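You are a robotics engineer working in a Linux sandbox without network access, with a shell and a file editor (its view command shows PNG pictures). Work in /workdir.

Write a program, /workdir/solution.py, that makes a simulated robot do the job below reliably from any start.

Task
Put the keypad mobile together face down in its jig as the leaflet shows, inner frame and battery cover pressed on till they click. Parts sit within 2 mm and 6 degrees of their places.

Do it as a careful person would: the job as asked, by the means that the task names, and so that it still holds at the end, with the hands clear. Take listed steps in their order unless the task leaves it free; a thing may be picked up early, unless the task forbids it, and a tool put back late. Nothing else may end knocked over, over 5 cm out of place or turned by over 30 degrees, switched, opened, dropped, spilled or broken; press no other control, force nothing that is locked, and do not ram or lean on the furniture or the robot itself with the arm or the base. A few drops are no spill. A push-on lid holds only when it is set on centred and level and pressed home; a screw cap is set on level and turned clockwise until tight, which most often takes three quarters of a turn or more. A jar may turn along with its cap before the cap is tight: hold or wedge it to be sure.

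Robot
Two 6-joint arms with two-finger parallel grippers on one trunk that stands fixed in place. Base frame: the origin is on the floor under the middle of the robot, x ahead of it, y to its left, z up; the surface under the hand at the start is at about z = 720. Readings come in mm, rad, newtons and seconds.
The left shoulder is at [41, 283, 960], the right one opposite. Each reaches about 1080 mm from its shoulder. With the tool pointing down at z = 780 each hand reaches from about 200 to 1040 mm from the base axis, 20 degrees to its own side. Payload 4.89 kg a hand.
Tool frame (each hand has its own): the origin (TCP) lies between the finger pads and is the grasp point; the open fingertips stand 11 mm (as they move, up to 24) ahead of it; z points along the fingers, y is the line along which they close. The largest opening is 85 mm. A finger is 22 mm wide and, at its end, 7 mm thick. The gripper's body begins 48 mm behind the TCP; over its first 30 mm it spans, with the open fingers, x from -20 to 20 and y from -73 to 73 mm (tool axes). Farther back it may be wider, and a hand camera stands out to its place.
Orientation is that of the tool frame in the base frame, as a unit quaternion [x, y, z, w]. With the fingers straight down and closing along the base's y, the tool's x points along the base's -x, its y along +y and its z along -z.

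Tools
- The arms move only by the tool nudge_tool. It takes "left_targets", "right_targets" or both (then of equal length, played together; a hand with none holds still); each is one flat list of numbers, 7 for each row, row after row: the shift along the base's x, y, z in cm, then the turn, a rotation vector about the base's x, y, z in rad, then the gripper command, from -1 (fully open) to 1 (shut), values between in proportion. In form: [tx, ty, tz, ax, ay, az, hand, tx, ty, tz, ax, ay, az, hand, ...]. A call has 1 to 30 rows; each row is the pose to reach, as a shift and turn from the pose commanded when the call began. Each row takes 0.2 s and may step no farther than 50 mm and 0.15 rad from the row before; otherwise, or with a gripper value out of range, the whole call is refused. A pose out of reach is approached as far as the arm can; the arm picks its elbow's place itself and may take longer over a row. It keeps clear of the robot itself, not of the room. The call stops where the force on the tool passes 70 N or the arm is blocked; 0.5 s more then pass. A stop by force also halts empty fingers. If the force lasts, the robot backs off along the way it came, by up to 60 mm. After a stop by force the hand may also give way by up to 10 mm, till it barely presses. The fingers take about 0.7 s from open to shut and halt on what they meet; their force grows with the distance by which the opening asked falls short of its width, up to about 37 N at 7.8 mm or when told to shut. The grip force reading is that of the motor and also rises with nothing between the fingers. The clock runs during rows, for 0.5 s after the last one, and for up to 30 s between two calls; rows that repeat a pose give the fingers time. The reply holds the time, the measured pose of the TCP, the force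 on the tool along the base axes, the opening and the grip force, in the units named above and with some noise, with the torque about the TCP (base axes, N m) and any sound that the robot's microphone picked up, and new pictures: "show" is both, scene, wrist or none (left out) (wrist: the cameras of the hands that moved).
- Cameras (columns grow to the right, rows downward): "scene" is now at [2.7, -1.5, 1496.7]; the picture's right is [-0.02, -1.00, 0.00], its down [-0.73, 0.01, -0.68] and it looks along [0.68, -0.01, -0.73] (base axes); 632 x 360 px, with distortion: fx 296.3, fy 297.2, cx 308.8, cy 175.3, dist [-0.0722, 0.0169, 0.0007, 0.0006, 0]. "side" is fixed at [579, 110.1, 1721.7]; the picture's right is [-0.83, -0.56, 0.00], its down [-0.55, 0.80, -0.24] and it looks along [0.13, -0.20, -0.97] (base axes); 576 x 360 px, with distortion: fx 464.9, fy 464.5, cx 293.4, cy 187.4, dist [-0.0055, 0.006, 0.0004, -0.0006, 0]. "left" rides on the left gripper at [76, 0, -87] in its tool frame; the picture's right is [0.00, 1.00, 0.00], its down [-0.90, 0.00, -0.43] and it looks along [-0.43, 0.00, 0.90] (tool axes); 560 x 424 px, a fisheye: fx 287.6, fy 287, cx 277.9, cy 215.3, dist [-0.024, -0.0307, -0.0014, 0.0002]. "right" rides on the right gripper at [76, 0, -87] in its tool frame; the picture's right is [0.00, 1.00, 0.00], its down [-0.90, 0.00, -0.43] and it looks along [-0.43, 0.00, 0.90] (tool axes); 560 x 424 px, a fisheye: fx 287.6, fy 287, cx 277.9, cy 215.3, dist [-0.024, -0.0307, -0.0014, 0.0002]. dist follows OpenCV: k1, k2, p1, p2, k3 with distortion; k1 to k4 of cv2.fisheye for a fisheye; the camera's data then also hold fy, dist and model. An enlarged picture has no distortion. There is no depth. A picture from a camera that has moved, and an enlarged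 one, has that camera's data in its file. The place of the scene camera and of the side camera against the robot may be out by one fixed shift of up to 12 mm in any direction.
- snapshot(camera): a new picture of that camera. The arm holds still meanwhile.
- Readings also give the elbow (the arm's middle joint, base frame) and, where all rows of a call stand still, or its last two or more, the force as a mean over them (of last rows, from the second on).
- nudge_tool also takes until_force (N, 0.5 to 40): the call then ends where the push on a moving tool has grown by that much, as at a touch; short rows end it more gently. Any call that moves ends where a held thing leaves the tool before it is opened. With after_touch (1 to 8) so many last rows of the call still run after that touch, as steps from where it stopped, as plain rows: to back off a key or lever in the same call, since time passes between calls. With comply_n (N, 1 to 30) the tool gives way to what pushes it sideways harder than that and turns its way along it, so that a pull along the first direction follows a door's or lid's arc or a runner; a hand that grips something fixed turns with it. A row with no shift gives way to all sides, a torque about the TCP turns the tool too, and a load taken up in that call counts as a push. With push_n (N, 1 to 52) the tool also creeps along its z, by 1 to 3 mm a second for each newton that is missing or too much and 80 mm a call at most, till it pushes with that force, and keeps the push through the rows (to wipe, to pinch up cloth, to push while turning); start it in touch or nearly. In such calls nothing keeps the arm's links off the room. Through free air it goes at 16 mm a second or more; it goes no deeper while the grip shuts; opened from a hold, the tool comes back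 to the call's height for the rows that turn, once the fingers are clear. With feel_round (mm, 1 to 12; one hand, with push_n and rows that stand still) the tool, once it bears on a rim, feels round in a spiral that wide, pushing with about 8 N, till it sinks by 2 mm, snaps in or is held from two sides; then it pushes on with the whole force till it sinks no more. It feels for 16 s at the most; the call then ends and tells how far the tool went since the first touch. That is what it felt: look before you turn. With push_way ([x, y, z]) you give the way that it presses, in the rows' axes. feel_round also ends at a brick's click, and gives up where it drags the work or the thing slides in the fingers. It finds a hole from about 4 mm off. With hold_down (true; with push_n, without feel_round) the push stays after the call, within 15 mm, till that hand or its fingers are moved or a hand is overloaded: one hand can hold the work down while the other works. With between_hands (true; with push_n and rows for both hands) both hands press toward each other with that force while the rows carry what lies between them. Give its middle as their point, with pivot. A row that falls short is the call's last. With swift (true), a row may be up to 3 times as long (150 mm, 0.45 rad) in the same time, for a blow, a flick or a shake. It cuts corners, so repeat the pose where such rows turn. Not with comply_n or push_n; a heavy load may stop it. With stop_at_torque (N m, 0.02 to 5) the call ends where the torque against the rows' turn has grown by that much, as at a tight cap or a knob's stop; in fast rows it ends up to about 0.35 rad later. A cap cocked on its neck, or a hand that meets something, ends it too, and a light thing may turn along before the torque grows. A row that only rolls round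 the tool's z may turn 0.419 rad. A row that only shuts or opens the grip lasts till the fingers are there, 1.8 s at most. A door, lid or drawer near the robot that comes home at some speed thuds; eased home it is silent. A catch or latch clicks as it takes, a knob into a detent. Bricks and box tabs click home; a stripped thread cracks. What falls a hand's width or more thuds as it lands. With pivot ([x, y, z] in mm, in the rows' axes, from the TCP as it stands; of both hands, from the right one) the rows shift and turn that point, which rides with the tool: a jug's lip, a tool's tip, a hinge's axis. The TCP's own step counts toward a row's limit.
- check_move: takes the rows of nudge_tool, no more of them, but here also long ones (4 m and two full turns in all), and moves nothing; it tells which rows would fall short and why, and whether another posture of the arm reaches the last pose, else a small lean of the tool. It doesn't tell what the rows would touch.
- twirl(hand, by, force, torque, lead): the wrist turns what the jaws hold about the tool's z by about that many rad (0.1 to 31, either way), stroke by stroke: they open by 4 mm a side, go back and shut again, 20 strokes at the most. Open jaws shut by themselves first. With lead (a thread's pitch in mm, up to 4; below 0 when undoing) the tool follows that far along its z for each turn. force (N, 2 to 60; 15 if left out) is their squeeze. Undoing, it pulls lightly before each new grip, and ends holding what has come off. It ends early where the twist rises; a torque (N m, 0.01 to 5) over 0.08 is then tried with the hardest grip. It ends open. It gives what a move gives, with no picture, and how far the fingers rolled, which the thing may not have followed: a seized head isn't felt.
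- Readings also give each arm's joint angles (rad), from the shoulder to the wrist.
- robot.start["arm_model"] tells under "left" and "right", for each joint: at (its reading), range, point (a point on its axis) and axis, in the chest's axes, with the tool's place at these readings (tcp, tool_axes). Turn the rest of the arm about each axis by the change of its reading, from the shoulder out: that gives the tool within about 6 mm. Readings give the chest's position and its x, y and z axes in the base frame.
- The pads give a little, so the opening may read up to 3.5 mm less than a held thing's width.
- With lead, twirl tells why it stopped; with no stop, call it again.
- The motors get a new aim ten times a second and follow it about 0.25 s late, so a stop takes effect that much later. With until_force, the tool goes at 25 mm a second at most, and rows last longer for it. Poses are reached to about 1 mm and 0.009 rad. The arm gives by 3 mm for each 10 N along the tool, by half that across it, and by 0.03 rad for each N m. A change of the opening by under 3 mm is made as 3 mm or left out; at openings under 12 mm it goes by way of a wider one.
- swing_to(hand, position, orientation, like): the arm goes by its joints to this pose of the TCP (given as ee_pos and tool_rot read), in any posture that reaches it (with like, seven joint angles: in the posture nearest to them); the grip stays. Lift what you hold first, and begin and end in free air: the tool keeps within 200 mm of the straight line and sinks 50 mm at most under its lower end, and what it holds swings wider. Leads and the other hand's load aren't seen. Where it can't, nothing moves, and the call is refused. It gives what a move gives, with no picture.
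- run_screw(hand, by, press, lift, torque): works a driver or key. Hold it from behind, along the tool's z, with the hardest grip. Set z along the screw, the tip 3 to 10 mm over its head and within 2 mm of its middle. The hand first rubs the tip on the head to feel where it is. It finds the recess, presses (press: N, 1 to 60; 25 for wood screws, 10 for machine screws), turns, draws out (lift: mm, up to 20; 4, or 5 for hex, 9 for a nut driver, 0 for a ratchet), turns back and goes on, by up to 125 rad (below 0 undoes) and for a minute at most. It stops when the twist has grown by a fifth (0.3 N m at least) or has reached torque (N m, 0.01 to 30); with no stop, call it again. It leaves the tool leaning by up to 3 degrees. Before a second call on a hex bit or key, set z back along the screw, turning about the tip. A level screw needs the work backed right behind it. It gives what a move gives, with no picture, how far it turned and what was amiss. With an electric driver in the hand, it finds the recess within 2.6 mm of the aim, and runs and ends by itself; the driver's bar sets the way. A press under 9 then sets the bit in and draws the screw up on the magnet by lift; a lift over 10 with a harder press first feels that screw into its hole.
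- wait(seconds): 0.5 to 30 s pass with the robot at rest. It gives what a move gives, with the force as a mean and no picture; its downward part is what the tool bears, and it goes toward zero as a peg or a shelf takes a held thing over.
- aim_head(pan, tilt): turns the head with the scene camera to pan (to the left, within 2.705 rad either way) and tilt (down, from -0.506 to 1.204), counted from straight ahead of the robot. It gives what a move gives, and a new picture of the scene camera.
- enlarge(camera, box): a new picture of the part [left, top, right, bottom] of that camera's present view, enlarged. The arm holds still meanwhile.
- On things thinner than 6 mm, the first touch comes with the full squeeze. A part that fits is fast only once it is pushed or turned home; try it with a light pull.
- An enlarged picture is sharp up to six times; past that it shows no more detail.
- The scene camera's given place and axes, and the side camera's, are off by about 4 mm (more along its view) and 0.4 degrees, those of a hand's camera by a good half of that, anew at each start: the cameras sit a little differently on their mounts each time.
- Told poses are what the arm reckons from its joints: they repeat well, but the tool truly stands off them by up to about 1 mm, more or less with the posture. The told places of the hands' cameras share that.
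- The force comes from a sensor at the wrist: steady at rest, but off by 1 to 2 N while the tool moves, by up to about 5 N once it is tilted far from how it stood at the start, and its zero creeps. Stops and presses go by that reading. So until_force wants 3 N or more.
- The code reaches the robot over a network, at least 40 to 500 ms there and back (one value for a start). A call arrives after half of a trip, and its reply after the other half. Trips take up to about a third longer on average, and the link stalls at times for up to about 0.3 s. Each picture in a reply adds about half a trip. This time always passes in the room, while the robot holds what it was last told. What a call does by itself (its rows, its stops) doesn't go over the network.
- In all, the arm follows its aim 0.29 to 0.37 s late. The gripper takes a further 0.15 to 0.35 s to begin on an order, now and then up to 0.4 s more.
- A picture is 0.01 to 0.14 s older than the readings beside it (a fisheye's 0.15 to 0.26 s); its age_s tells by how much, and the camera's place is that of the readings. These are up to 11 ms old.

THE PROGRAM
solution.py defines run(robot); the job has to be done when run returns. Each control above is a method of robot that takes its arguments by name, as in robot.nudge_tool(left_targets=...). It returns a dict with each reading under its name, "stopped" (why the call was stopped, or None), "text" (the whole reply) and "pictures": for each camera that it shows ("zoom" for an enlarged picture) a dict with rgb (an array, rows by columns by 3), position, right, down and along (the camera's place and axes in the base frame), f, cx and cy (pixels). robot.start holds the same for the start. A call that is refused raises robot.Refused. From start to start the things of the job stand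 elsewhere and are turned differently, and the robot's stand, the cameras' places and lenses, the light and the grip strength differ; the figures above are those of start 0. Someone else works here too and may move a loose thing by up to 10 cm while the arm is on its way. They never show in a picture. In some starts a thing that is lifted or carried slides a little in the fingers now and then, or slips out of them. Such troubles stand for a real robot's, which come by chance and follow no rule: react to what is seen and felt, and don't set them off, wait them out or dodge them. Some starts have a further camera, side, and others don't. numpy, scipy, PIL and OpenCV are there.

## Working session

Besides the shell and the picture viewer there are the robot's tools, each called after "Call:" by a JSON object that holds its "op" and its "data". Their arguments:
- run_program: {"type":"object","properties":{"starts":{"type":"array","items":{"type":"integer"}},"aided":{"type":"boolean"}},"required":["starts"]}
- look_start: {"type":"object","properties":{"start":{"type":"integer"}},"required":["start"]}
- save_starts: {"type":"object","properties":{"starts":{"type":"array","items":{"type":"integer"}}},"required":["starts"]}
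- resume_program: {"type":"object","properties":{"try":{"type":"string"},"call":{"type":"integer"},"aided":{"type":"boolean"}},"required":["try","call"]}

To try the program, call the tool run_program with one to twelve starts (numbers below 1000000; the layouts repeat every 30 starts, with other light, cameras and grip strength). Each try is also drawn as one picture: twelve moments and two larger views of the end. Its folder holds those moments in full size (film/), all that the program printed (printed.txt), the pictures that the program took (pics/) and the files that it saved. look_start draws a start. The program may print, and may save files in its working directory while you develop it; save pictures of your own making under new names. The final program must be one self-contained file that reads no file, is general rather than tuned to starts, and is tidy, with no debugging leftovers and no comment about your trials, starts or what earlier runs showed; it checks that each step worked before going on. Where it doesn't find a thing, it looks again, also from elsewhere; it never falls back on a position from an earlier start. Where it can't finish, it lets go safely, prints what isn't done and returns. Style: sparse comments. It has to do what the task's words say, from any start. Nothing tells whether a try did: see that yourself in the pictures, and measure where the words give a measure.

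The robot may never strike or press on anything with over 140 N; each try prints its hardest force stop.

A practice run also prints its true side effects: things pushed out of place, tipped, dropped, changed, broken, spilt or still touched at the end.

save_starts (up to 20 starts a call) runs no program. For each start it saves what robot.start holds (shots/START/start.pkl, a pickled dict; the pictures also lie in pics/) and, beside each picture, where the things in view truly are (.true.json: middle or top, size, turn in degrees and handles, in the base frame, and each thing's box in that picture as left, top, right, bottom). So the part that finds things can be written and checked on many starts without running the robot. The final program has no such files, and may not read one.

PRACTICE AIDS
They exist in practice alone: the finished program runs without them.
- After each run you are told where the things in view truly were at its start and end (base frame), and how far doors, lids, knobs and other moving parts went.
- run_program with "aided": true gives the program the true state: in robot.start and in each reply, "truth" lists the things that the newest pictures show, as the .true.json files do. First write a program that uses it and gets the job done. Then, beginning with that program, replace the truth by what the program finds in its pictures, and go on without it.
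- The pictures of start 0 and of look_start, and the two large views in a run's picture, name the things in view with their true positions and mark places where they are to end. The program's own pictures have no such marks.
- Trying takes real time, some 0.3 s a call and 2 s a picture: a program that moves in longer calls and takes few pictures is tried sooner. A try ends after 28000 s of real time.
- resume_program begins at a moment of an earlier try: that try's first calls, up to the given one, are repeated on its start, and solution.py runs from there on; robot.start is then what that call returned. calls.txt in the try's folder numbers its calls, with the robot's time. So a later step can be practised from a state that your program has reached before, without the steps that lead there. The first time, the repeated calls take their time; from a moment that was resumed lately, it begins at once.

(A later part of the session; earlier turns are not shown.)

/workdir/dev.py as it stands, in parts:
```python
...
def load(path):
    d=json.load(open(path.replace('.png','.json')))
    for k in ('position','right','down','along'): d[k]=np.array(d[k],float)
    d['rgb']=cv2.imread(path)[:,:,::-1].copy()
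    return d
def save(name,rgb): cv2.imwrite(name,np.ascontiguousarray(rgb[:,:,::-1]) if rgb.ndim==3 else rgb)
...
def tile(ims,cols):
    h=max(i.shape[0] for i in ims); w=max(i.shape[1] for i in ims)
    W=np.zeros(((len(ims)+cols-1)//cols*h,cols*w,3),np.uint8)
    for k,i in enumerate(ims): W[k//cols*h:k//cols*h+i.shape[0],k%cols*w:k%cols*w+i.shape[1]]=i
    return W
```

```bash
cd /workdir; cat src/c_vision.py src/d_models.py
```

```text
# ---------------------------------------------------------------- vision

class View:
    """One picture with its camera. `hides` holds tests for points that the camera can't see."""

    def __init__(self, picture, mount=None, hides=()):
        self.rgb = picture.get('rgb')
        axes = np.array([picture['right'], picture['down'], picture['along']], float).T
        self.told = Pose(picture['position'], Rot.from_matrix(axes))
        self.pose = self.told if mount is None else self.told @ mount
        self.focal = np.array([picture['f'], picture.get('fy', picture['f'])])
        self.centre = np.array([picture['cx'], picture['cy']])
        self.model, self.dist = picture.get('model'), picture.get('dist')
        self.hides = list(hides)

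    def project(self, points, pose=None):
        x, y, z = (pose or self.pose).inv().apply(points).T
        z = np.maximum(z, 1e-3)
        a, b, k = x / z, y / z, self.dist
        r2 = a * a + b * b + 1e-12
        if self.model == 'fisheye':
            t = np.arctan(np.sqrt(r2))
            m = t * (1 + k[0] * t**2 + k[1] * t**4 + k[2] * t**6 + k[3] * t**8) / np.sqrt(r2)
            a, b = a * m, b * m
        elif k is not None:
            m = 1 + k[0] * r2 + k[1] * r2**2 + k[4] * r2**3
            a, b = (a * m + 2 * k[2] * a * b + k[3] * (r2 + 2 * a * a),
                    b * m + 2 * k[3] * a * b + k[2] * (r2 + 2 * b * b))
        return self.centre + self.focal * np.stack([a, b], -1)

    def sees(self, points, pixels, margin=3):
        height, width = self.rgb.shape[:2]
        ok = (pixels > margin).all(1) & (pixels < [width - 1 - margin, height - 1 - margin]).all(1)
        if self.model == 'fisheye':
            ok &= np.linalg.norm(pixels - self.centre, axis=1) < 0.9 * self.focal[0]
        for hides in self.hides:
            ok &= ~hides(self.pose.p, points)
        return ok

    def detail(self, point):
        """Pixels to the millimetre at a point."""
        return self.focal[0] / max((self.pose.inv().apply(point))[2], 1)

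    def sample(self, pixels, blur=0.0):
        rgb = self.rgb.astype(np.float32)
        if blur > 0.3:
            rgb = cv2.GaussianBlur(rgb, (0, 0), blur)
        pixels = np.clip(pixels, -10, 10000).astype(np.float32)
        return cv2.remap(rgb, pixels[..., 0], pixels[..., 1], cv2.INTER_LINEAR, borderMode=cv2.BORDER_REPLICATE)


class Plan:
    """Views redrawn as a map of the plane z = 0 of `pose`, with the colour edges in it."""

    def __init__(self, views, pose, half, scale):
        self.pose, self.scale = pose, scale
        self.half = np.ceil(np.array(half) * scale).astype(int)
        ys, xs = np.mgrid[-self.half[1]:self.half[1] + 1, -self.half[0]:self.half[0] + 1] / scale
        points = pose.apply(np.stack([xs, ys, 0 * xs], -1).reshape(-1, 3))
        self.rgb = np.zeros(xs.shape + (3,), np.float32)
        slope = np.zeros(xs.shape + (2, 3), np.float32)
        depth = np.zeros(xs.shape, np.float32)
        for view in views:
            pixels = view.project(points)
            seen = view.sees(points, pixels, 1).reshape(xs.shape)
            if not seen.any():
                continue
            inside = cv2.distanceTransform(seen.astype(np.uint8), cv2.DIST_C, 3)
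            rgb = view.sample(pixels.reshape(xs.shape + (2,)), 0.4 * view.detail(points[seen.ravel()].mean(0)) / scale)
            smooth = tone(cv2.GaussianBlur(rgb, (0, 0), 0.9))
            use = (inside > depth) & (inside > 2)
            self.rgb[use], depth[use] = rgb[use], inside[use]
            slope[use] = np.stack(np.gradient(smooth, axis=(1, 0)), 2)[use]
        self.seen = depth > 0
        unit = slope / np.sqrt((slope**2).sum((2, 3), keepdims=True) + 0.03**2)
        gx, gy = unit[:, :, 0], unit[:, :, 1]
        self.layers = [np.dstack([gx, (gx**2 - gy**2).sum(-1)]), np.dstack([gy, 2 * (gx * gy).sum(-1)])]

    def points(self, rows, columns):
        xy = (np.stack([columns, rows], -1) - self.half) / self.scale
        return self.pose.apply(np.c_[xy, np.zeros(len(xy))])

    def search(self, shape, yaws, allowed=None, count=1, signed=False):
        """The best places of a shape whose top lies in the plane, as (score, pose), best first."""
        use = ~shape.foot & (np.abs(shape.points[:, 2] - shape.top) < 4)
        weights = shape.weights[use] / shape.weights[use].sum()
        steps = shape.steps[use] / (np.linalg.norm(shape.steps[use], axis=1, keepdims=True) + 1e-6)
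        plain = np.where(shape.outer[use], 0.4 if signed else 1.0, 0.0)
        reach = int(np.linalg.norm(shape.points[:, :2], axis=1).max() * self.scale) + 2
        if allowed is None:
            allowed = np.ones(self.seen.shape, bool)
        rows, columns = np.nonzero(allowed)
        if not len(rows):
            return []
        top, left, bottom, right = rows.min(), columns.min(), rows.max() + 1, columns.max() + 1
        layers = [np.pad(a, ((reach, reach), (reach, reach), (0, 0)))[top:bottom + 2 * reach, left:right + 2 * reach]
                  for a in self.layers]
        best = np.full((bottom - top, right - left), -1, np.float32)
        best_yaw = np.zeros_like(best)
        for yaw in yaws:
            spot = np.rint(turn(yaw).apply(shape.points[use])[:, :2] * self.scale).astype(int) + reach
            nx, ny, _ = turn(yaw).apply(shape.normals[use]).T
            score = 0
            for layer, n, twice in zip(layers, (nx, ny), (nx**2 - ny**2, 2 * nx * ny)):
                kernel = np.zeros((2 * reach + 1, 2 * reach + 1, 4), np.float32)
                np.add.at(kernel, (spot[:, 1], spot[:, 0]),
                          np.c_[steps * (n * (1 - plain))[:, None], twice * plain] * weights[:, None])
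                score = score + cv2.matchTemplate(layer, kernel, cv2.TM_CCORR)
            best_yaw[score > best] = yaw
            best = np.maximum(best, score)
        best[~allowed[top:bottom, left:right]] = -1
        found = []
        for _ in range(count):
            row, column = np.unravel_index(best.argmax(), best.shape)
            if best[row, column] <= 0:
                break
            r = self.pose.r * turn(best_yaw[row, column])
            at = self.points([row + top], [column + left])[0]
            found.append((float(best[row, column]), Pose(at - r.apply(UP) * shape.top, r)))
            cv2.circle(best, (int(column), int(row)), int(shape.size.min() * self.scale * 0.6), -1, -1)
        return found


def yaw_range(shape, scale, spread=np.pi):
    step = min(2.0 / (np.linalg.norm(shape.size) / 2 * scale), 0.25)
    spread = min(spread, shape.period / 2)
    return np.linspace(-spread, spread, 2 * int(np.ceil(spread / step)) + 1) if spread > 0.01 else [0.0]


def find_edges(shape, view, pose, span):
    """Looks for each edge of the shape across its expected place, `span` mm to either side."""
    points, normals = pose.apply(shape.points), pose.r.apply(shape.normals)
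    ray = view.pose.p - points
    facing = (ray * normals).sum(1) / np.linalg.norm(ray, axis=1)
    walled = np.array([p.foot is not None for p in shape.patches])[shape.patch]
    crease = walled & ~shape.foot & (facing > 0)
    pixels = view.project(points)
    index = np.nonzero(view.sees(points, pixels, 5) & (~shape.foot | (facing > 0)) & (~crease | (facing > 0.15)))[0]
    if not len(index):
        return index, np.zeros((0, 2)), np.zeros((0, 2)), np.zeros(0)
    points, normals, pixels, crease = points[index], normals[index], pixels[index], crease[index]
    along = view.project(points + 0.1 * np.cross(pose.r.apply(UP), normals)) - pixels
    along /= np.linalg.norm(along, axis=1, keepdims=True)
    across = along[:, ::-1] * [1, -1]
    across *= np.sign(((view.project(points + 0.1 * normals) - pixels) * across).sum(1))[:, None]
    span = max(span * view.detail(pose.p), 1.5)
    offsets = np.arange(-np.ceil(span) - 3, np.ceil(span) + 3.1, 0.5)
    line = pixels[:, None] + offsets[:, None] * across[:, None]
    strips = view.sample(np.concatenate([line + k * along[:, None] for k in range(-2, 3)]))
    profile = strips.reshape((5,) + line.shape[:2] + (3,)).mean(0)
    slope = 2 * gaussian_filter1d(tone(profile), 1.8, axis=1, order=1)
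    steps = np.where(crease[:, None], [-1.0, 0, 0], shape.steps[index])
    steps /= np.linalg.norm(steps, axis=1, keepdims=True) + 1e-6
    free = shape.outer[index] & ~crease
    response = np.where(free[:, None], np.linalg.norm(slope * [0.7, 1.3, 1.3], axis=2), (slope * steps[:, None]).sum(2))
    peaks = (response >= np.roll(response, 1, 1)) & (response >= np.roll(response, -1, 1)) & (np.abs(offsets) <= span)
    rank = np.where(peaks, np.sqrt(np.maximum(response, 0)) * np.exp(-0.5 * (offsets / span)**2), 0)
    rows, at = np.arange(len(index)), rank.argmax(1)
    strength = np.where(rank.max(1) > 0, response[rows, at], 0)
    # The place comes from the plain grey levels, which blur shifts to neither side.
    plain = gaussian_filter1d(profile, 1.8, axis=1, order=1)
    plain = (plain * plain[rows, at][:, None]).sum(2)
    at = np.clip(at, 4, len(offsets) - 5)
    for _ in range(3):
        at = at + (plain[rows, at + 1] > plain[rows, at]) - (plain[rows, at - 1] > plain[rows, at])
    a, b, c = plain[rows, at - 1], plain[rows, at], plain[rows, at + 1]
    offset = offsets[at] + 0.5 * np.clip(0.5 * (a - c) / np.minimum(a - 2 * b + c, -1e-9), -1, 1)
    weight = shape.weights[index] * np.where(crease, 0.25, 1) * np.clip(strength / 0.02 - 0.4, 0, 1)
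    return index, pixels + offset[:, None] * across, across, weight


def nudged(pose, change):
    return Pose(pose.p + change[:3], Rot.from_rotvec(change[3:6]) * pose.r)


def fit(shape, views, guess, slack, spans=(1.5, 0.7, 0.3, 0.2), mount=None):
    """Fits a shape's pose to the edges in the views.

    `slack` is the doubt about the guess in x, y, z and the three turns. With `mount`, six more
    values are fitted: how the camera truly sits. Returns the pose, the share of the edges in
    view that were found, the share in view, and the mount.
    """
    slack = np.array(slack, float)
    x = np.zeros(len(slack))

    def misses(x, edges):
        pose = nudged(guess, x)
        return np.concatenate([
            ((view.project(pose.apply(shape.points[index]), mount and view.told @ nudged(mount, x[6:])) - at)
             * across).sum(1) / view.detail(pose.p) for view, (index, at, across, _) in edges])

    for span in spans:
        if mount:
            for view in views:
                view.pose = view.told @ nudged(mount, x[6:])
        edges = [(view, find_edges(shape, view, nudged(guess, x), span)) for view in views]
        edges = [e for e in edges if len(e[1][0])]
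        if sum(len(e[1][0]) for e in edges) < 12:
            return guess, 0.0, 0.0, mount
        weight = np.concatenate([e[1][3] for e in edges])
        pixel = 1 / np.mean([view.detail(guess.p) for view, _ in edges])
        width = max(span / 4, 0.4 * pixel)
        tiny = 1e-3 * slack
        miss = misses(x, edges)
        slopes = np.stack([(misses(x + d, edges) - miss) / d.sum() for d in np.diag(tiny)], 1)
        change = np.zeros(len(x))
        for soft in (2, 1.5, 1, 1, 1):
            left = miss + slopes @ change
            w = weight / (1 + (left / (soft * width))**2)**2 / (3 * width)**2
            change = -np.linalg.solve(slopes.T @ (slopes * w[:, None]) + np.diag(slack**-2.0),
                                      slopes.T @ (w * miss) + x / slack**2)
        x = x + change
    index = np.concatenate([e[1][0] for e in edges])
    good = (np.abs(misses(x, edges)) < max(0.2, 1.2 * pixel)) & (weight > 0)
    support = (shape.weights[index] * good).sum() / shape.weights[index].sum()
    in_view = shape.weights[np.unique(index[~shape.foot[index]])].sum() / shape.weights[~shape.foot].sum()
    return nudged(guess, x), support, in_view, mount and nudged(mount, x[6:])


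# ---------------------------------------------------------------- the things

# Every thing has x towards the phone's foot and z = 0 at its underside.
JIG = Shape([Patch('brown', 8, 156, 80, 4, foot=0)], np.pi)
SHAPES = {
    'front shell': Shape([Patch('blue', 4, 128, 56, 6, foot=0.3),
                          Patch('black', 1.5, 36, 30, 1, x=-25),
                          Patch('table', 1.5, 42, 36, 2, x=23)]),
    'earpiece': Shape([Patch('red', 5, 9, 18, 1, foot=0)]
                      + [Patch('gold', 5, 2.5, y=y, weight=2) for y in (-5, 5)], np.pi),
    'charging socket': Shape([Patch('silver', 5, 10, 14, 1, foot=0),
                              Patch('gold', 5, 4, 10, weight=2)], np.pi),
    'display': Shape([Patch('white', 4.5, 42, 36, 1, foot=0),
                      Patch('pale', 4.5, 38, 32, 1),
                      Patch('amber', 4.5, 16, 18, 1, x=13, weight=2)]),
    'keypad': Shape([Patch('pale', 6.7, 46, 40, 1, foot=1.5),
                     Patch('dark', 6.7, 6, 34, 1, x=-18)]
                    + [Patch('dark', 6.7, 3.2, x=x, y=y)
                       for x in (-8.2, 0, 8.2, 16.4) for y in (-11.6, 0, 11.6)]),
    'main board': Shape([Patch('green', 1.6, 120, 44, 1.5, foot=0),
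                         Patch('silver', 3, 28, 30, x=-36, y=-1),
                         Patch('silver', 3, 18, 14, x=-6.5, y=-9)]
                        + [Patch('gold', 2.2, 5, 3, x=53.5, y=y) for y in (-6, 0, 6)]),
    'inner frame': Shape([Patch('grey', 6.8, 128, 56, 6, foot=0)]
                         + [Patch('gold', 6.8, 2.8, x=55, y=y, weight=3) for y in (-6, 0, 6)]),
    'camera': Shape([Patch('black', 5.5, 12, 12, 1, foot=0),
                     Patch('silver', 5.5, 9), Patch('navy', 5.5, 6)], np.pi / 2),
    'vibration motor': Shape([Patch('brass', 5.5, 13, foot=0), Patch('black', 5.5, 8)], 0.01),
    'torch lamp': Shape([Patch('yellow', 5.5, 9, 20, 1, foot=0)]
                        + [Patch('white', 5.5, 5.6, y=y) for y in (-5, 5)], np.pi),
    'ringer': Shape([Patch('orange', 5.5, 16, 30, 2, foot=0), Patch('pale', 5.5, 12, 25)], np.pi),
    'battery': Shape([Patch('black', 5.5, 52, 44, 1.5, foot=0),
                      Patch('white', 5.5, 47, 39),
                      Patch('red', 5.5, 8, 40, x=22)]
                     + [Patch('gold', 5.5, 4, 4, x=24, y=y) for y in (-6, 0, 6)]),
    'battery cover': Shape([Patch('blue', 7, 128, 56, 6, foot=0),
                            Patch('white', 7, 6, 17, 2.5, x=-55, weight=2),
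                            Patch('silver', 7, 12, x=-40.5, weight=2),
                            Patch('black', 7, 7, x=-40.5, weight=2)]),
}
```

```bash
cd /workdir; cat lib0.py dv.py dev.py t1.py
```

```text
import numpy as np, cv2, pickle, time
from scipy.spatial.transform import Rotation as Rot

DOWN = Rot.from_quat([0, 1, 0, 0])
def down(yaw, pitch=0.0):
    return Rot.from_rotvec([0, 0, yaw]) * Rot.from_rotvec([0, pitch, 0]) * DOWN

class Arm:
    def __init__(s, robot, side):
        s.robot, s.side = robot, side
        s.read(robot.start)
        s.cp, s.cr = s.p.copy(), s.r
        s.g = -1.0 if s.w > 84 else 1 - 2 * s.w / 85
    def read(s, r):
        s.last = r
        s.p = np.array(r[s.side + '_ee_pos'], float)
        s.r = Rot.from_quat(r[s.side + '_tool_rot'])
        s.w = r[s.side + '_width']
        s.f = np.array(r[s.side + '_wrist_force'], float)
    def go(s, p=None, r=None, w=None, step=40, astep=0.14, hold=1, **kw):
        p = s.cp if p is None else np.array(p, float)
        r = s.cr if r is None else r
        if w is not None: s.g = float(np.clip(1 - 2 * w / 85, -1, 1))
        while True:
            d = p - s.cp; a = (r * s.cr.inv()).as_rotvec()
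            n = int(max(1, np.ceil(np.linalg.norm(d) / step), np.ceil(np.linalg.norm(a) / astep)))
            m = min(n, 30 - hold)
            rows = []
            for i in list(range(1, m + 1)) + [m] * hold:
                rows += list(d * i / n / 10) + list(a * i / n) + [s.g]
            res = s.robot.nudge_tool(**{s.side + '_targets': [float(x) for x in rows]}, **kw)
            s.read(res)
            s.cp = s.cp + d * m / n; s.cr = Rot.from_rotvec(a * m / n) * s.cr
            if res['stopped']:
                s.cp, s.cr = s.p.copy(), s.r
                return res
            if m == n: return res

def project(pic, P):
    P = np.atleast_2d(P) - pic['position']
    x, y, z = P @ pic['right'], P @ pic['down'], P @ pic['along']
    if pic.get('model') == 'fisheye':
        rr = np.hypot(x, y) + 1e-9; th = np.arctan2(rr, z); k = pic['dist']
        td = th * (1 + k[0] * th**2 + k[1] * th**4 + k[2] * th**6 + k[3] * th**8)
        u, v = x * td / rr, y * td / rr
    elif 'dist' in pic:
        k = pic['dist']; a, b = x / z, y / z; r2 = a * a + b * b
        m = 1 + k[0] * r2 + k[1] * r2**2 + k[4] * r2**3
        u = a * m + 2 * k[2] * a * b + k[3] * (r2 + 2 * a * a); v = b * m + k[2] * (r2 + 2 * b * b) + 2 * k[3] * a * b
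    else:
        u, v = x / z, y / z
    return np.stack([pic['cx'] + pic['f'] * u, pic['cy'] + pic.get('fy', pic['f']) * v], -1)

def hit(pic, uv, z):
    uv = np.atleast_2d(uv).astype(float)
    d = pic['along'] + np.outer((uv[:, 0] - pic['cx']) / pic['f'], pic['right']) + np.outer((uv[:, 1] - pic['cy']) / pic['f'], pic['down'])
    return pic['position'] + d * ((z - pic['position'][2]) / d[:, 2])[:, None]

def cam_model(arm):
    pic = arm.robot.start['pictures'][arm.side]
    p0 = np.array(arm.robot.start[arm.side + '_ee_pos']); r0 = Rot.from_quat(arm.robot.start[arm.side + '_tool_rot'])
    m = {k: v for k, v in pic.items() if k != 'rgb'}
    d = arm.r * r0.inv()
    m['position'] = arm.p + d.apply(np.array(pic['position']) - p0)
    for k in ('right', 'down', 'along'): m[k] = d.apply(np.array(pic[k]))
    return m

def zoom_on(arm, pts):
    m = cam_model(arm)
    u = project(m, np.array(pts, float))
    lo, hi = u.min(0), u.max(0)
    b = [max(0, lo[0]), max(0, lo[1]), min(559, hi[0]), min(423, hi[1])]
    r = arm.robot.enlarge(camera=arm.side, box=[float(x) for x in b])
    return r['pictures']['zoom']

def corners(c, yaw, lx, ly, z):
    R = Rot.from_rotvec([0, 0, yaw])
    return [np.array([c[0], c[1], z]) + R.apply([a * lx / 2, b * ly / 2, 0]) for a in (-1, 1) for b in (-1, 1)]

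def ik(side, p, r):
    """Joint angles (shoulder to wrist) and the stretch of the arm, or None."""
    m = 1 if side == 'right' else -1
    M = np.array([1, m, 1])
    x, _, z = r.as_matrix().T * M
    w = np.array(p) * M - [60, -420, 960] - 242 * z
    d = np.hypot(w[0], w[1])
    if d < 200: return None
    q1 = np.arctan2(w[1], w[0]) - np.arcsin(134 / d)
    e = np.array([np.cos(q1), np.sin(q1), 0]); n = np.array([-np.sin(q1), np.cos(q1), 0])
    lean = np.arctan2(z @ e, -z[2])
    a = e * np.cos(lean) + np.array([0, 0, np.sin(lean)])
    v = w - 100 * a
    s = np.hypot(v @ e, v[2])
    q6 = np.arctan2(x @ np.cross(z, -a), x @ -a)
    return s, q1, lean, np.pi / 2 + np.arcsin(z @ n), q6
import pickle, time, glob, sys, os
for _f in sorted(glob.glob('/workdir/src/[a-z]_*.py')): exec(compile(open(_f).read(),_f,'exec'))
from dev import tile, save, load, grid
def key(n): return [k for k in SHAPES if n.endswith(k)][-1] if n!='jig' else n
def overlay(shape,view,pose,span=0.3):
    im=view.rgb.copy()
    idx,at,ac,w=find_edges(shape,view,pose,span)
    u=view.project(pose.apply(shape.points[idx])) if len(idx) else []
    for p,a,ww in zip(u,at,w):
        ok=ww>0 and np.linalg.norm(p-a)/view.detail(pose.p)<0.2
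        cv2.circle(im,(int(p[0]*8),int(p[1]*8)),12,(0,255,0) if ok else (255,0,255),-1,cv2.LINE_AA,3)
    return im
def per_patch(shape,view,pose,span=0.6):
    """median outward miss (mm) for each patch and side"""
    idx,at,ac,w=find_edges(shape,view,pose,span)
    P=pose.apply(shape.points[idx]); u=view.project(P)
    k=((view.project(P+0.1*pose.r.apply(shape.normals[idx]))-u)*ac).sum(1)*10
    m=((at-u)*ac).sum(1)/k
    out={}
    for p in np.unique(shape.patch[idx]):
        row=[]
        for n in ((-1,0),(1,0),(0,-1),(0,1)):
            s=(shape.patch[idx]==p)&(shape.normals[idx,:2]@n>0.85)&(w>0.3)&~shape.foot[idx]
            row.append(np.median(m[s]) if s.sum() else np.nan)
        out[p]=np.array(row)
    return out
import json, numpy as np, cv2
from lib0 import *
def load(path):
    d=json.load(open(path.replace('.png','.json')))
    for k in ('position','right','down','along'): d[k]=np.array(d[k],float)
    d['rgb']=cv2.imread(path)[:,:,::-1].copy()
    return d
def save(name,rgb): cv2.imwrite(name,np.ascontiguousarray(rgb[:,:,::-1]) if rgb.ndim==3 else rgb)
def rect(pic, pose, z, xr, yr, s):
    """picture rectified on the plane z, x to the right, y up"""
    xs=np.arange(xr[0],xr[1],1/s); ys=np.arange(yr[1],yr[0],-1/s)
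    X,Y=np.meshgrid(xs,ys); c,sn=np.cos(pose[2]),np.sin(pose[2])
    P=np.stack([pose[0]+c*X-sn*Y,pose[1]+sn*X+c*Y,np.full(X.shape,z)],-1).reshape(-1,3)
    u=project(pic,P).reshape(X.shape+(2,)).astype(np.float32)
    return cv2.remap(pic['rgb'],u[...,0],u[...,1],cv2.INTER_CUBIC)
def grid(im,xr,yr,s,step=5):
    im=im.copy()
    for x in range(int(np.ceil(xr[0]/step)*step),int(xr[1])+1,step):
        c=int(round((x-xr[0])*s)); cv2.line(im,(c,0),(c,8),(255,255,0),1); cv2.putText(im,str(x),(c-8,20),0,0.35,(255,255,0))
        for y in range(int(np.ceil(yr[0]/step)*step),int(yr[1])+1,step):
            r=int(round((yr[1]-y)*s)); cv2.circle(im,(c,r),1,(255,0,0),-1)
    for y in range(int(np.ceil(yr[0]/step)*step),int(yr[1])+1,step):
        r=int(round((yr[1]-y)*s)); cv2.putText(im,str(y),(2,r+4),0,0.35,(255,255,0))
    return im
def tile(ims,cols):
    h=max(i.shape[0] for i in ims); w=max(i.shape[1] for i in ims)
    W=np.zeros(((len(ims)+cols-1)//cols*h,cols*w,3),np.uint8)
    for k,i in enumerate(ims): W[k//cols*h:k//cols*h+i.shape[0],k%cols*w:k%cols*w+i.shape[1]]=i
    return W
from dv import *
np.set_printoptions(precision=2,suppress=True,linewidth=200)
d=pickle.load(open('runs/005_start0/parts.pkl','rb')); ims=[]
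for (n,k),(p,t) in d.items():
    sh=JIG if n=='jig' else SHAPES[key(n)]
    v=View(p); z0=728 if 'board' in n else 720
    sc=min(3,110/sh.size.max())
    t0=time.time()
    pl=Plan([v],Pose([t['centre'][0],t['centre'][1],z0+sh.top]),[sh.size.max()/2+25]*2,sc)
    r=pl.search(sh,yaw_range(sh,sc),count=1)
    pose,sup,inv,_=fit(sh,[v],r[0][1],[3,3,3,.003,.003,.1])
    print(f"{n:24s}",k,'%.2f'%r[0][0],pose.p-[t['centre'][0],t['centre'][1],z0],'%.1f'%np.degrees(wrap(pose.yaw-np.radians(t['yaw']),sh.period)),'%.2f %.2f'%(sup,inv),'%.1fs'%(time.time()-t0))
    if k==0: print('      ',' '.join(f'{a}:{b}' for a,b in per_patch(sh,v,pose).items()))
    ims.append(cv2.resize(overlay(sh,v,pose),(280,280),interpolation=cv2.INTER_AREA))
save('tmp/a.png',tile(ims,7))
```

View /workdir/start0/pics/000_scene.png

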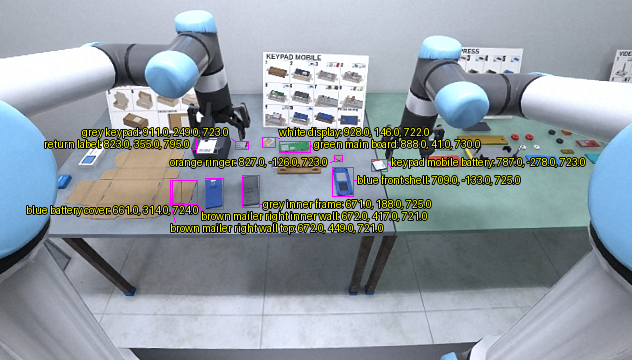

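View /workdir/start0/pics/000_right.png

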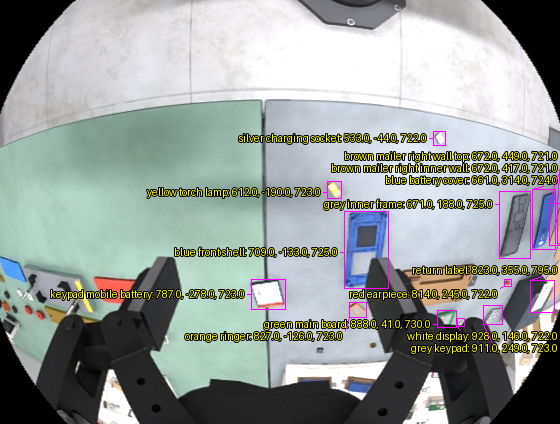

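```bash
cd /workdir; python t1.py | head -5; cat ex5.py; cat ex3.py; ls runs/006_start0 runs/007_start0; python -c "
import pickle
d=pickle.load(open('alltruth.pkl','rb'))
print(type(d), list(d)[:3])
k=list(d)[0]
print(d[k])
"
```

```text
blue front shell         0 0.93 [ 0.96 -4.49 -0.1 ] -0.8 0.91 1.00 2.4s
       0:[ 0.01 -0.04  0.03  0.05] 1:[-0.06 -0.07 -0.08 -0.07] 2:[-0.04 -0.75 -0.16 -0.11]
blue front shell         1 0.90 [-1.05 -4.77 -0.49] -0.8 0.67 0.99 2.5s
silver charging socket   0 0.95 [ 1.72 -3.16 -1.04] -0.3 0.88 0.79 0.5s
       0:[  nan -0.07   nan -0.33] 1:[ 0.   -0.    0.    0.01]
def run(robot):
    R = Arm(robot, 'right')
    def raw(rows):
        res = robot.nudge_tool(right_targets=[float(x) for r in rows for x in (list(np.array(r[:3])/10)+list(r[3:])+[R.g])])
        R.read(res); R.cp = R.cp + rows[-1][:3]; R.cr = Rot.from_rotvec(rows[-1][3:])*R.cr
    def rep(tag):
        print(tag, np.round(R.cp,2), np.round(R.p-R.cp,2), np.round((R.r*R.cr.inv()).as_rotvec(),4), R.last['time_s'])
    R.go([740,-100,800], down(0), hold=3); rep('a')
    for i in range(12):
        raw([[4,4,4,0,0,0.04],[.2,.2,.2,0,0,0.002],[.2,.2,.2,0,0,0.002]]); rep('back')
    for i in range(8):
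        raw([[0,0,0,0,0,0.002]]*2); rep('rot')
    for i in range(8):
        raw([[0,0,0,0,0.002,0]]*2); rep('rot y')
    for i in range(6):
        raw([[1.4,0,0,0,0,0]]*2); rep('1.4')
    for i in range(6):
        raw([[0,2.4,0,0,0,0]]*2); rep('2.4')
    for i in range(8):
        R.read(robot.wait(seconds=3)); rep('wait')
    for i in range(8):
        raw([[0,0,-10,0,0,0]]*2); rep('down')
        raw([[0,0,10,0,0,0]]*2); rep('up')
PARK = {'left': [380, 520, 1000], 'right': [380, -520, 1000]}
def view(R, c, yaw, back, h, pts, pitch=0):
    r = down(yaw, pitch)
    cam = np.array([c[0] - back*np.cos(yaw), c[1] - back*np.sin(yaw), 725+h])
    p = cam - r.apply([76,0,-87])
    k = ik(R.side, p, r)
    if k[0] > 812 or abs(k[4]) > 3.0: print('skip', k); return None
    a = (r*R.cr.inv()).as_rotvec()
    q6 = ik(R.side, R.cp, R.cr)[4]
    if abs(k[4]-q6) > 2.8:
        R.go(None, down(0), hold=0)
    R.go(p, r, hold=4)
    return [zoom_on(R, q) for q in pts], R.p.copy(), R.r.as_quat()
def run(robot):
    A = {s: Arm(robot, s) for s in ('left', 'right')}
    T = {t['name'].split()[-1]:t for t in robot.start['truth'] if 'size' in t and 'label' not in t['name']}
    out = {}
    A['left'].go(PARK['left'])
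    R = A['right']
    Al = np.array([1012,175,720.]); B = np.array([976,-245,720.]); U = np.array([100,-10,280.])
    c = Al + (B-Al)*0.65 + U*0.75
    R.go([c[0]-110, c[1], 1010], down(0, -np.radians(62)), hold=3)
    for i,j in ((0.67,0.83),(0.70,0.72),(0.93,0.72)):
        P = Al + (B-Al)*i + U*j
        zoom_on(R, [P+np.array([0,a*25,b*20]) for a in (-1,1) for b in (-1,1)])
    R.go([750,-130,950], down(0))
    def series(R, name, c, yaw, yaws):
        Rz = Rot.from_rotvec([0,0,yaw])
        for y in yaws:
            for e in (-1,1):
                cc = c + Rz.apply([e*42,0,0])
                out[name,y,e,'o'] = view(R, cc, np.radians(y)+yaw, 70, 150, [corners(cc, yaw, 52, 64, 725)])
        for e in (-1,0,1):
            cc = c + Rz.apply([e*42,0,0])
            out[name,0,e,'t'] = view(R, cc, yaw, 0, 170, [corners(cc, yaw, 52, 64, 725)])
    series(R, 'shell', np.array(T['shell']['centre']), np.radians(T['shell']['yaw']), (-90,0,90,165))
    R.go([600,-300,900], down(0)); R.go(PARK['right'])
    R = A['left']
    R.go([650,200,900])
    series(R, 'frame', np.array(T['frame']['centre']), np.radians(T['frame']['yaw']), (-90,0,90))
    R.go([750,50,900], down(0))
    c = np.array([798,5,735.])
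    for y in (0,-60,60,-120):
        out['jig',y] = view(R, c, np.radians(y), 60, 200, [corners(c+[0,e*45,0], 0, 90, 80, 735) for e in (-1,1)])
    R.go([750,50,900], down(0))
    c = np.array(T['board']['centre'])
    out['board',0] = view(R, c, 0, 170, 120, [corners(c, 0, 60, 130, 725)], -0.5)
    out['board',1] = view(R, c, -1.2, 170, 120, [corners(c, 0, 60, 130, 725)], -0.5)
    pickle.dump(out, open('views.pkl', 'wb'))
runs/006_start0:
calls.txt
film
film.png
pics
printed.txt
solution.py
views.pkl

runs/007_start0:
calls.txt
film
film.png
fing.pkl
pics
printed.txt
solution.py
<class 'dict'> [0, 1, 2]
{'blue front shell': {'name': 'blue front shell', 'centre': [709.0, -133.0, 725.0], 'size': [128.0, 56.0, 10.0], 'yaw': 4.0, 'tilt': 0, 'foot_top_z': [720.0, 730.0], 'box': [63, 176, 106, 249]}, 'red earpiece': {'name': 'red earpiece', 'centre': [814.0, 245.0, 722.0], 'size': [9.0, 18.0, 5.0], 'yaw': -19.0, 'tilt': 0, 'foot_top_z': [720.0, 725.0], 'box': [294, 267, 307, 277]}, 'silver charging socket': {'name': 'silver charging socket', 'centre': [533.0, -44.0, 722.0], 'size': [10.0, 14.0, 5.0], 'yaw': -48.0, 'tilt': 0, 'foot_top_z': [720.0, 725.0], 'box': [99, 100, 112, 114]}, 'white display': {'name': 'white display', 'centre': [928.0, 146.0, 722.0], 'size': [42.0, 36.0, 5.0], 'yaw': 146.0, 'tilt': 0, 'foot_top_z': [720.0, 725.0], 'box': [232, 309, 260, 330]}, 'grey keypad': {'name': 'grey keypad', 'centre': [911.0, 249.0, 723.0], 'size': [46.0, 40.0, 7.0], 'yaw': 83.0, 'tilt': 0, 'foot_top_z': [720.0, 727.0], 'box': [287, 304, 315, 323]}, 'green main board': {'name': 'green main board', 'centre': [888.0, 41.0, 730.0], 'size': [120.0, 44.0, 3.0], 'yaw': -82.0, 'tilt': 0, 'foot_top_z': [728.0, 731.0], 'box': [180, 291, 220, 316]}, 'yellow torch lamp': {'name': 'yellow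 torch lamp', 'centre': [612.0, -190.0, 723.0], 'size': [9.0, 20.0, 6.0], 'yaw': 129.0, 'tilt': 0, 'foot_top_z': [720.0, 725.0], 'box': [47, 159, 57, 172]}, 'black phone camera': {'name': 'black phone camera', 'centre': [939.0, -180.0, 723.0], 'size': [12.0, 12.0, 5.0], 'yaw': -93.0, 'tilt': 0, 'foot_top_z': [720.0, 725.0]}, 'gold vibration motor': {'name': 'gold vibration motor', 'centre': [936.0, -72.0, 723.0], 'size': [13.0, 13.0, 6.0], 'yaw': -107.0, 'tilt': 0, 'foot_top_z': [720.0, 725.0]}, 'orange ringer': {'name': 'orange ringer', 'centre': [827.0, -126.0, 723.0], 'size': [16.0, 30.0, 6.0], 'yaw': 133.0, 'tilt': 0, 'foot_top_z': [720.0, 725.0], 'box': [96, 263, 112, 278]}, 'keypad mobile battery': {'name': 'keypad mobile battery', 'centre': [787.0, -278.0, 723.0], 'size': [52.0, 44.0, 6.0], 'yaw': 12.0, 'tilt': 0, 'foot_top_z': [720.0, 725.0], 'box': [39, 235, 60, 261]}, 'grey inner frame': {'name': 'grey inner frame', 'centre': [671.0, 188.0, 725.0], 'size': [128.0, 56.0, 9.0], 'yaw': 8.0, 'tilt': 0, 'foot_top_z': [720.0, 729.0], 'box': [235, 142, 289, 233]}, 'blue battery cover': {'name': 'blue battery cover', 'centre': [661.0, 314.0, 724.0], 'size': [128.0, 56.0, 7.0], 'yaw': -168.0, 'tilt': 0, 'foot_top_z': [720.0, 727.0], 'box': [326, 134, 375, 228]}, 'return label': {'name': 'return label', 'centre': [823.0, 355.0, 795.0], 'size': [60.0, 80.0, 0.0], 'yaw': -90.0, 'tilt': 0, 'foot_top_z': [795.0, 796.0], 'box': [354, 282, 383, 323]}, 'brown mailer right inner wall': {'name': 'brown mailer right inner wall', 'centre': [672.0, 417.0, 721.0], 'handles': [[672.0, 395.0, 721.0]], 'moves': 'turns', 'axis': [-1.0, 0.0, 0.0], 'pivot': [672.0, 446.0, 721.0], 'now': 0.0, 'shut_open': [90.0, 0.0], 'box': [391, 155, 438, 223]}, 'brown mailer right wall top': {'name': 'brown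 mailer right wall top', 'centre': [672.0, 449.0, 721.0], 'moves': 'turns', 'axis': [-1.0, 0.0, 0.0], 'pivot': [672.0, 453.0, 721.0], 'now': 0.0, 'shut_open': [90.0, 0.0], 'box': [422, 157, 442, 223]}}
```

```bash
cd /workdir; cat > tmp/v1.py <<'E'
import sys; sys.path.insert(0,'/workdir')
from dv import *
d=pickle.load(open('runs/006_start0/views.pkl','rb'))
for k,v in d.items(): print(k, None if v is None else (len(v[0]), v[1].round(0)))
ims=[]
for k in d:
    if k[0]=='jig' and d[k]: ims+= [p['rgb'] for p in d[k][0]]
save('tmp/a.png',tile(ims[:6],3))
E
python tmp/v1.py
```

```text
('shell', -90, -1, 'o') (1, array([ 668., -142.,  788.]))
('shell', -90, 1, 'o') (1, array([ 751., -136.,  788.]))
('shell', 0, -1, 'o') (1, array([ 673., -136.,  788.]))
('shell', 0, 1, 'o') (1, array([ 757., -130.,  788.]))
('shell', 90, -1, 'o') (1, array([ 667., -130.,  788.]))
('shell', 90, 1, 'o') (1, array([ 750., -124.,  788.]))
('shell', 165, -1, 'o') (1, array([ 661., -135.,  788.]))
('shell', 165, 1, 'o') (1, array([ 745., -129.,  788.]))
('shell', 0, -1, 't') (1, array([ 742., -130.,  808.]))
('shell', 0, 0, 't') (1, array([ 784., -127.,  808.]))
('shell', 0, 1, 't') (1, array([ 826., -125.,  808.]))
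('frame', -90, -1, 'o') (1, array([630., 176., 788.]))
('frame', -90, 1, 'o') (1, array([713., 188., 787.]))
('frame', 0, -1, 'o') (1, array([636., 183., 788.]))
('frame', 0, 1, 'o') (1, array([718., 195., 788.]))
('frame', 90, -1, 'o') (1, array([628., 188., 788.]))
('frame', 90, 1, 'o') (1, array([712., 200., 788.]))
('frame', 0, -1, 't') (1, array([704., 193., 808.]))
('frame', 0, 0, 't') (1, array([746., 198., 808.]))
('frame', 0, 1, 't') (1, array([787., 205., 808.]))
('jig', 0) (2, array([814.,   5., 838.]))
('jig', -60) (2, array([806.,  -9., 838.]))
('jig', 60) (2, array([806.,  19., 838.]))
('jig', -120) (2, array([790.,  -9., 838.]))
('board', 0) (1, array([826.,  41., 805.]))
('board', 1) (1, array([865.,  98., 805.]))
```

View /workdir/tmp/a.png

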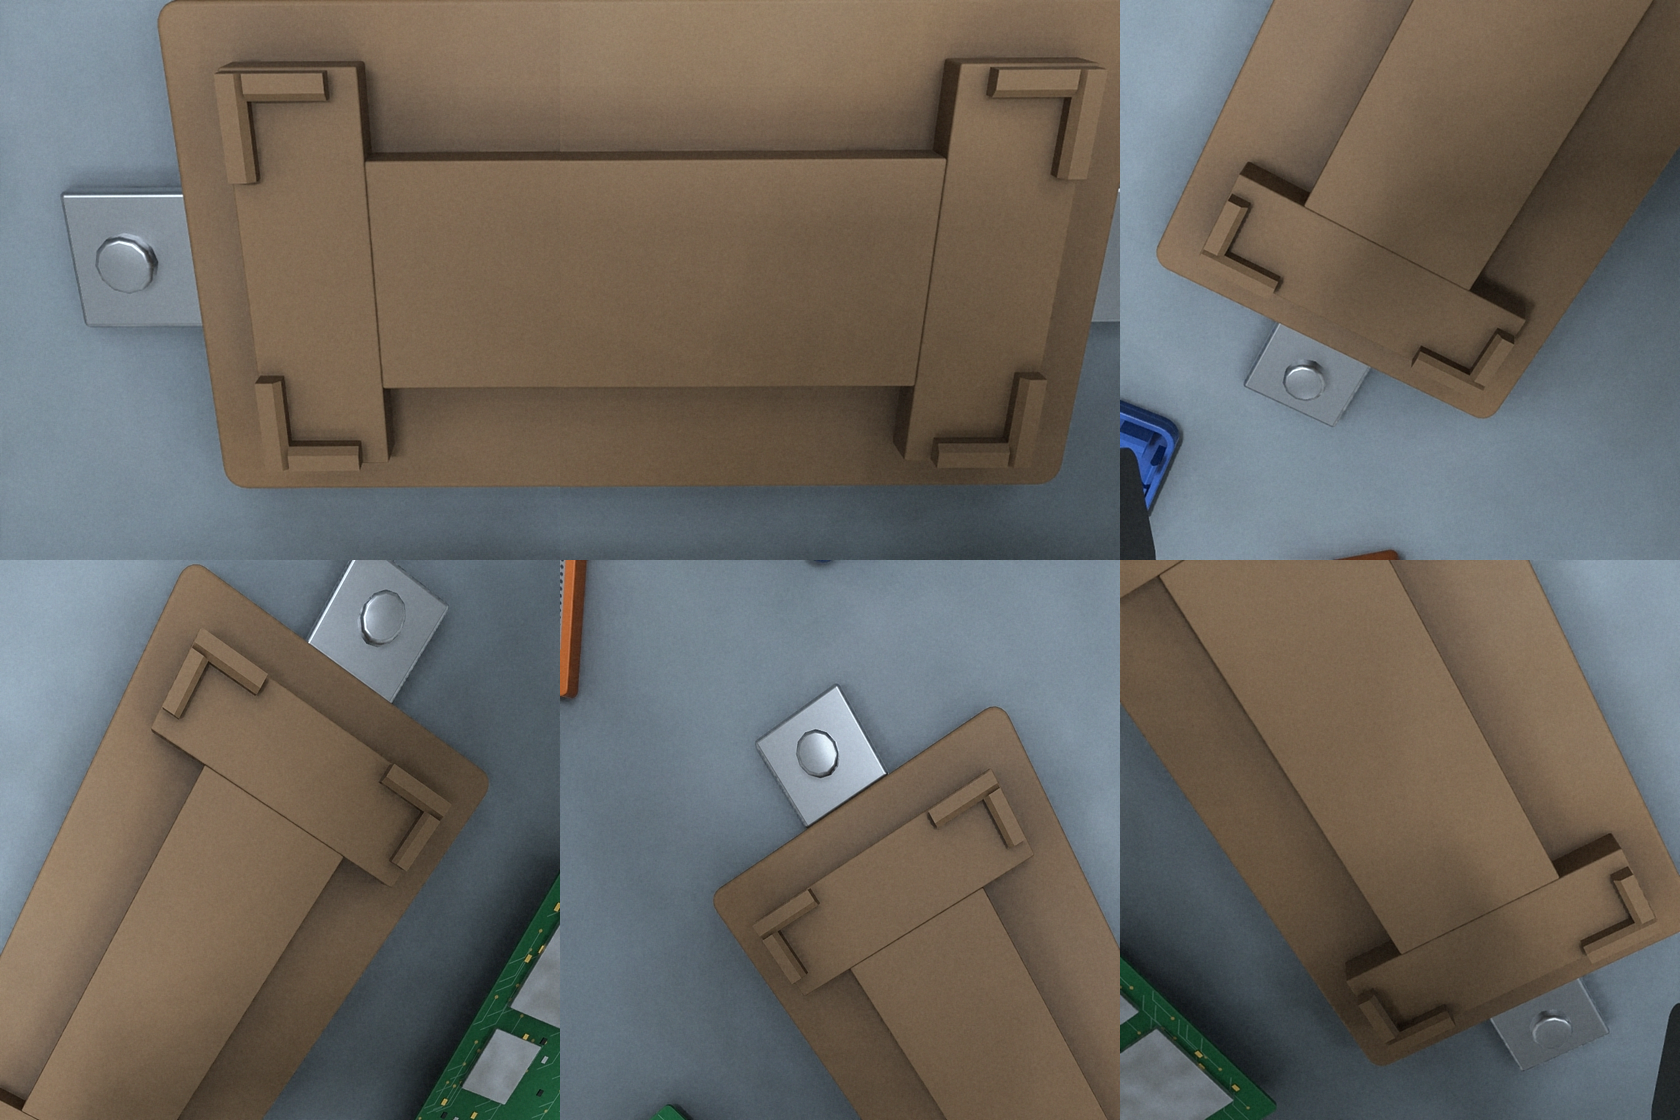

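```bash
cd /workdir; cat > tmp/v1.py <<'E'
import sys; sys.path.insert(0,'/workdir')
from dv import *
d=pickle.load(open('runs/006_start0/views.pkl','rb'))
ims=[d[k][0][0]['rgb'] for k in [('shell',0,-1,'o'),('shell',90,-1,'o'),('shell',90,1,'o'),('frame',0,-1,'o'),('frame',90,-1,'o'),('frame',90,1,'o')]]
save('tmp/a.png',tile(ims,3))
E
python tmp/v1.py; python - <<'E'
import pickle, numpy as np
d=pickle.load(open('/workdir/alltruth.pkl','rb'))
for s,T in d.items():
    row=[]
    for n in ('blue front shell','grey inner frame','blue battery cover','green main board','return label'):
        t=T.get(n)
        if t:
            c=t['centre']; row.append('%4d %4d %4d %4d'%(c[0],c[1],t['yaw'],np.hypot(c[0]-60,420-abs(c[1]))))
        else: row.append(' '*19)
    L=T.get('return label')
    near=min((np.hypot(t['centre'][0]-L['centre'][0]-43,t['centre'][1]-L['centre'][1]),n) for n,t in T.items() if 'size' in t and 'label' not in n and 'mailer' not in n) if L else None
    print('%2d'%s,' | '.join(row), near and '%d %s'%near)
E
```

```text
 0  709 -133    4  709 |  671  188    8  653 |  661  314 -168  610 |  888   41  -82  910 |  823  355  -90  765 115 grey keypad
 1  693 -237 -161  658 |  560 -108  -93  589 |  723  167  167  709 |  909  -84  -79  913 |  823  255  -90  780 167 blue battery cover
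 2  747  -59   31  776 |  771  341  -88  715 |  636  272  -85  594 | 1010   84  -95 1007 |                     None
 3  774   81 -110  790 |  626 -107    4  646 |  648   29   65  706 |  916   70  -77  924 |  873  305  -90  821 130 silver charging socket
 4  691   56 -122  728 |  962  -71  112  967 |  671  244 -116  635 |  962  119 -102  950 |  873  405  -90  813 183 grey keypad
 5  752   -8  -93  805 |  686 -258   34  646 |  675   90  -90  697 |  935  -24  -68  960 |  873  255  -90  829 160 grey keypad
 6  639  115 -105  654 |  653 -161  -87  647 |  672  274  102  629 |  835   90  -90  842 |  773  405  -90  713 192 white display
 7  768    8   -8  819 |  672 -170   39  661 |  734  180  -88  715 |  996  -15  -92 1019 |                     None
 8  761   57  -90  789 |  655 -169 -178  645 |  668  224  167  638 |  935  -10  -90  966 |  873  305  -90  821 146 white display
 9  650 -234 -119  618 |  489    7  -83  595 |  599  189   50  586 |  857  -67  -95  871 |  773  255  -90  731 131 red earpiece
10  799  239  -98  760 |  673   14   89  735 |  646  313    3  595 |  968   75  -85  971 |  873  355  -90  815 164 blue front shell
11  645 -280   -8  601 |  597  -57  -78  648 |  647  118  -78  660 |  894  -19  -93  925 |  823  255  -90  780 136 white display
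12  810 -251  153  768 |  706  183   68  688 |  699  -72   -7  727 |  992   73  -85  994 |                     None
13  763   21 -146  808 |  701 -181  140  684 |  772  191  150  747 |  997   54  -95 1005 |                     None
14  568   58   63  623 |  644 -114    2  659 |  570  281  -96  528 |  861  163  -53  841 |  773  455  -90  713 127 silver charging socket
15  713 -133   69  713 |  722 -278    6  677 |  639  258   68  601 |  924  -40  -91  943 |  873  305  -90  821 139 grey keypad
16  507   76  -96  564 |  608  -73   16  648 |  657  369  150  599 |  823  234  -82  785 |  773  455  -90  713 180 blue battery cover
17  697  -74  -67  724 |  574  -90  105  610 |  705  328 -171  651 |  874  153  -87  856 |  823  455  -90  763 181 red earpiece
18  759 -128  -95  757 |  634   18  -73  700 |  638  313 -110  587 |  973   84  -92  972 |  873  405  -90  813 133 white display
19  747   -2  -95  804 |  620   45    1  673 |  690  258   71  650 |  926   56  -90  939 |  873  355  -90  815 135 grey keypad
```

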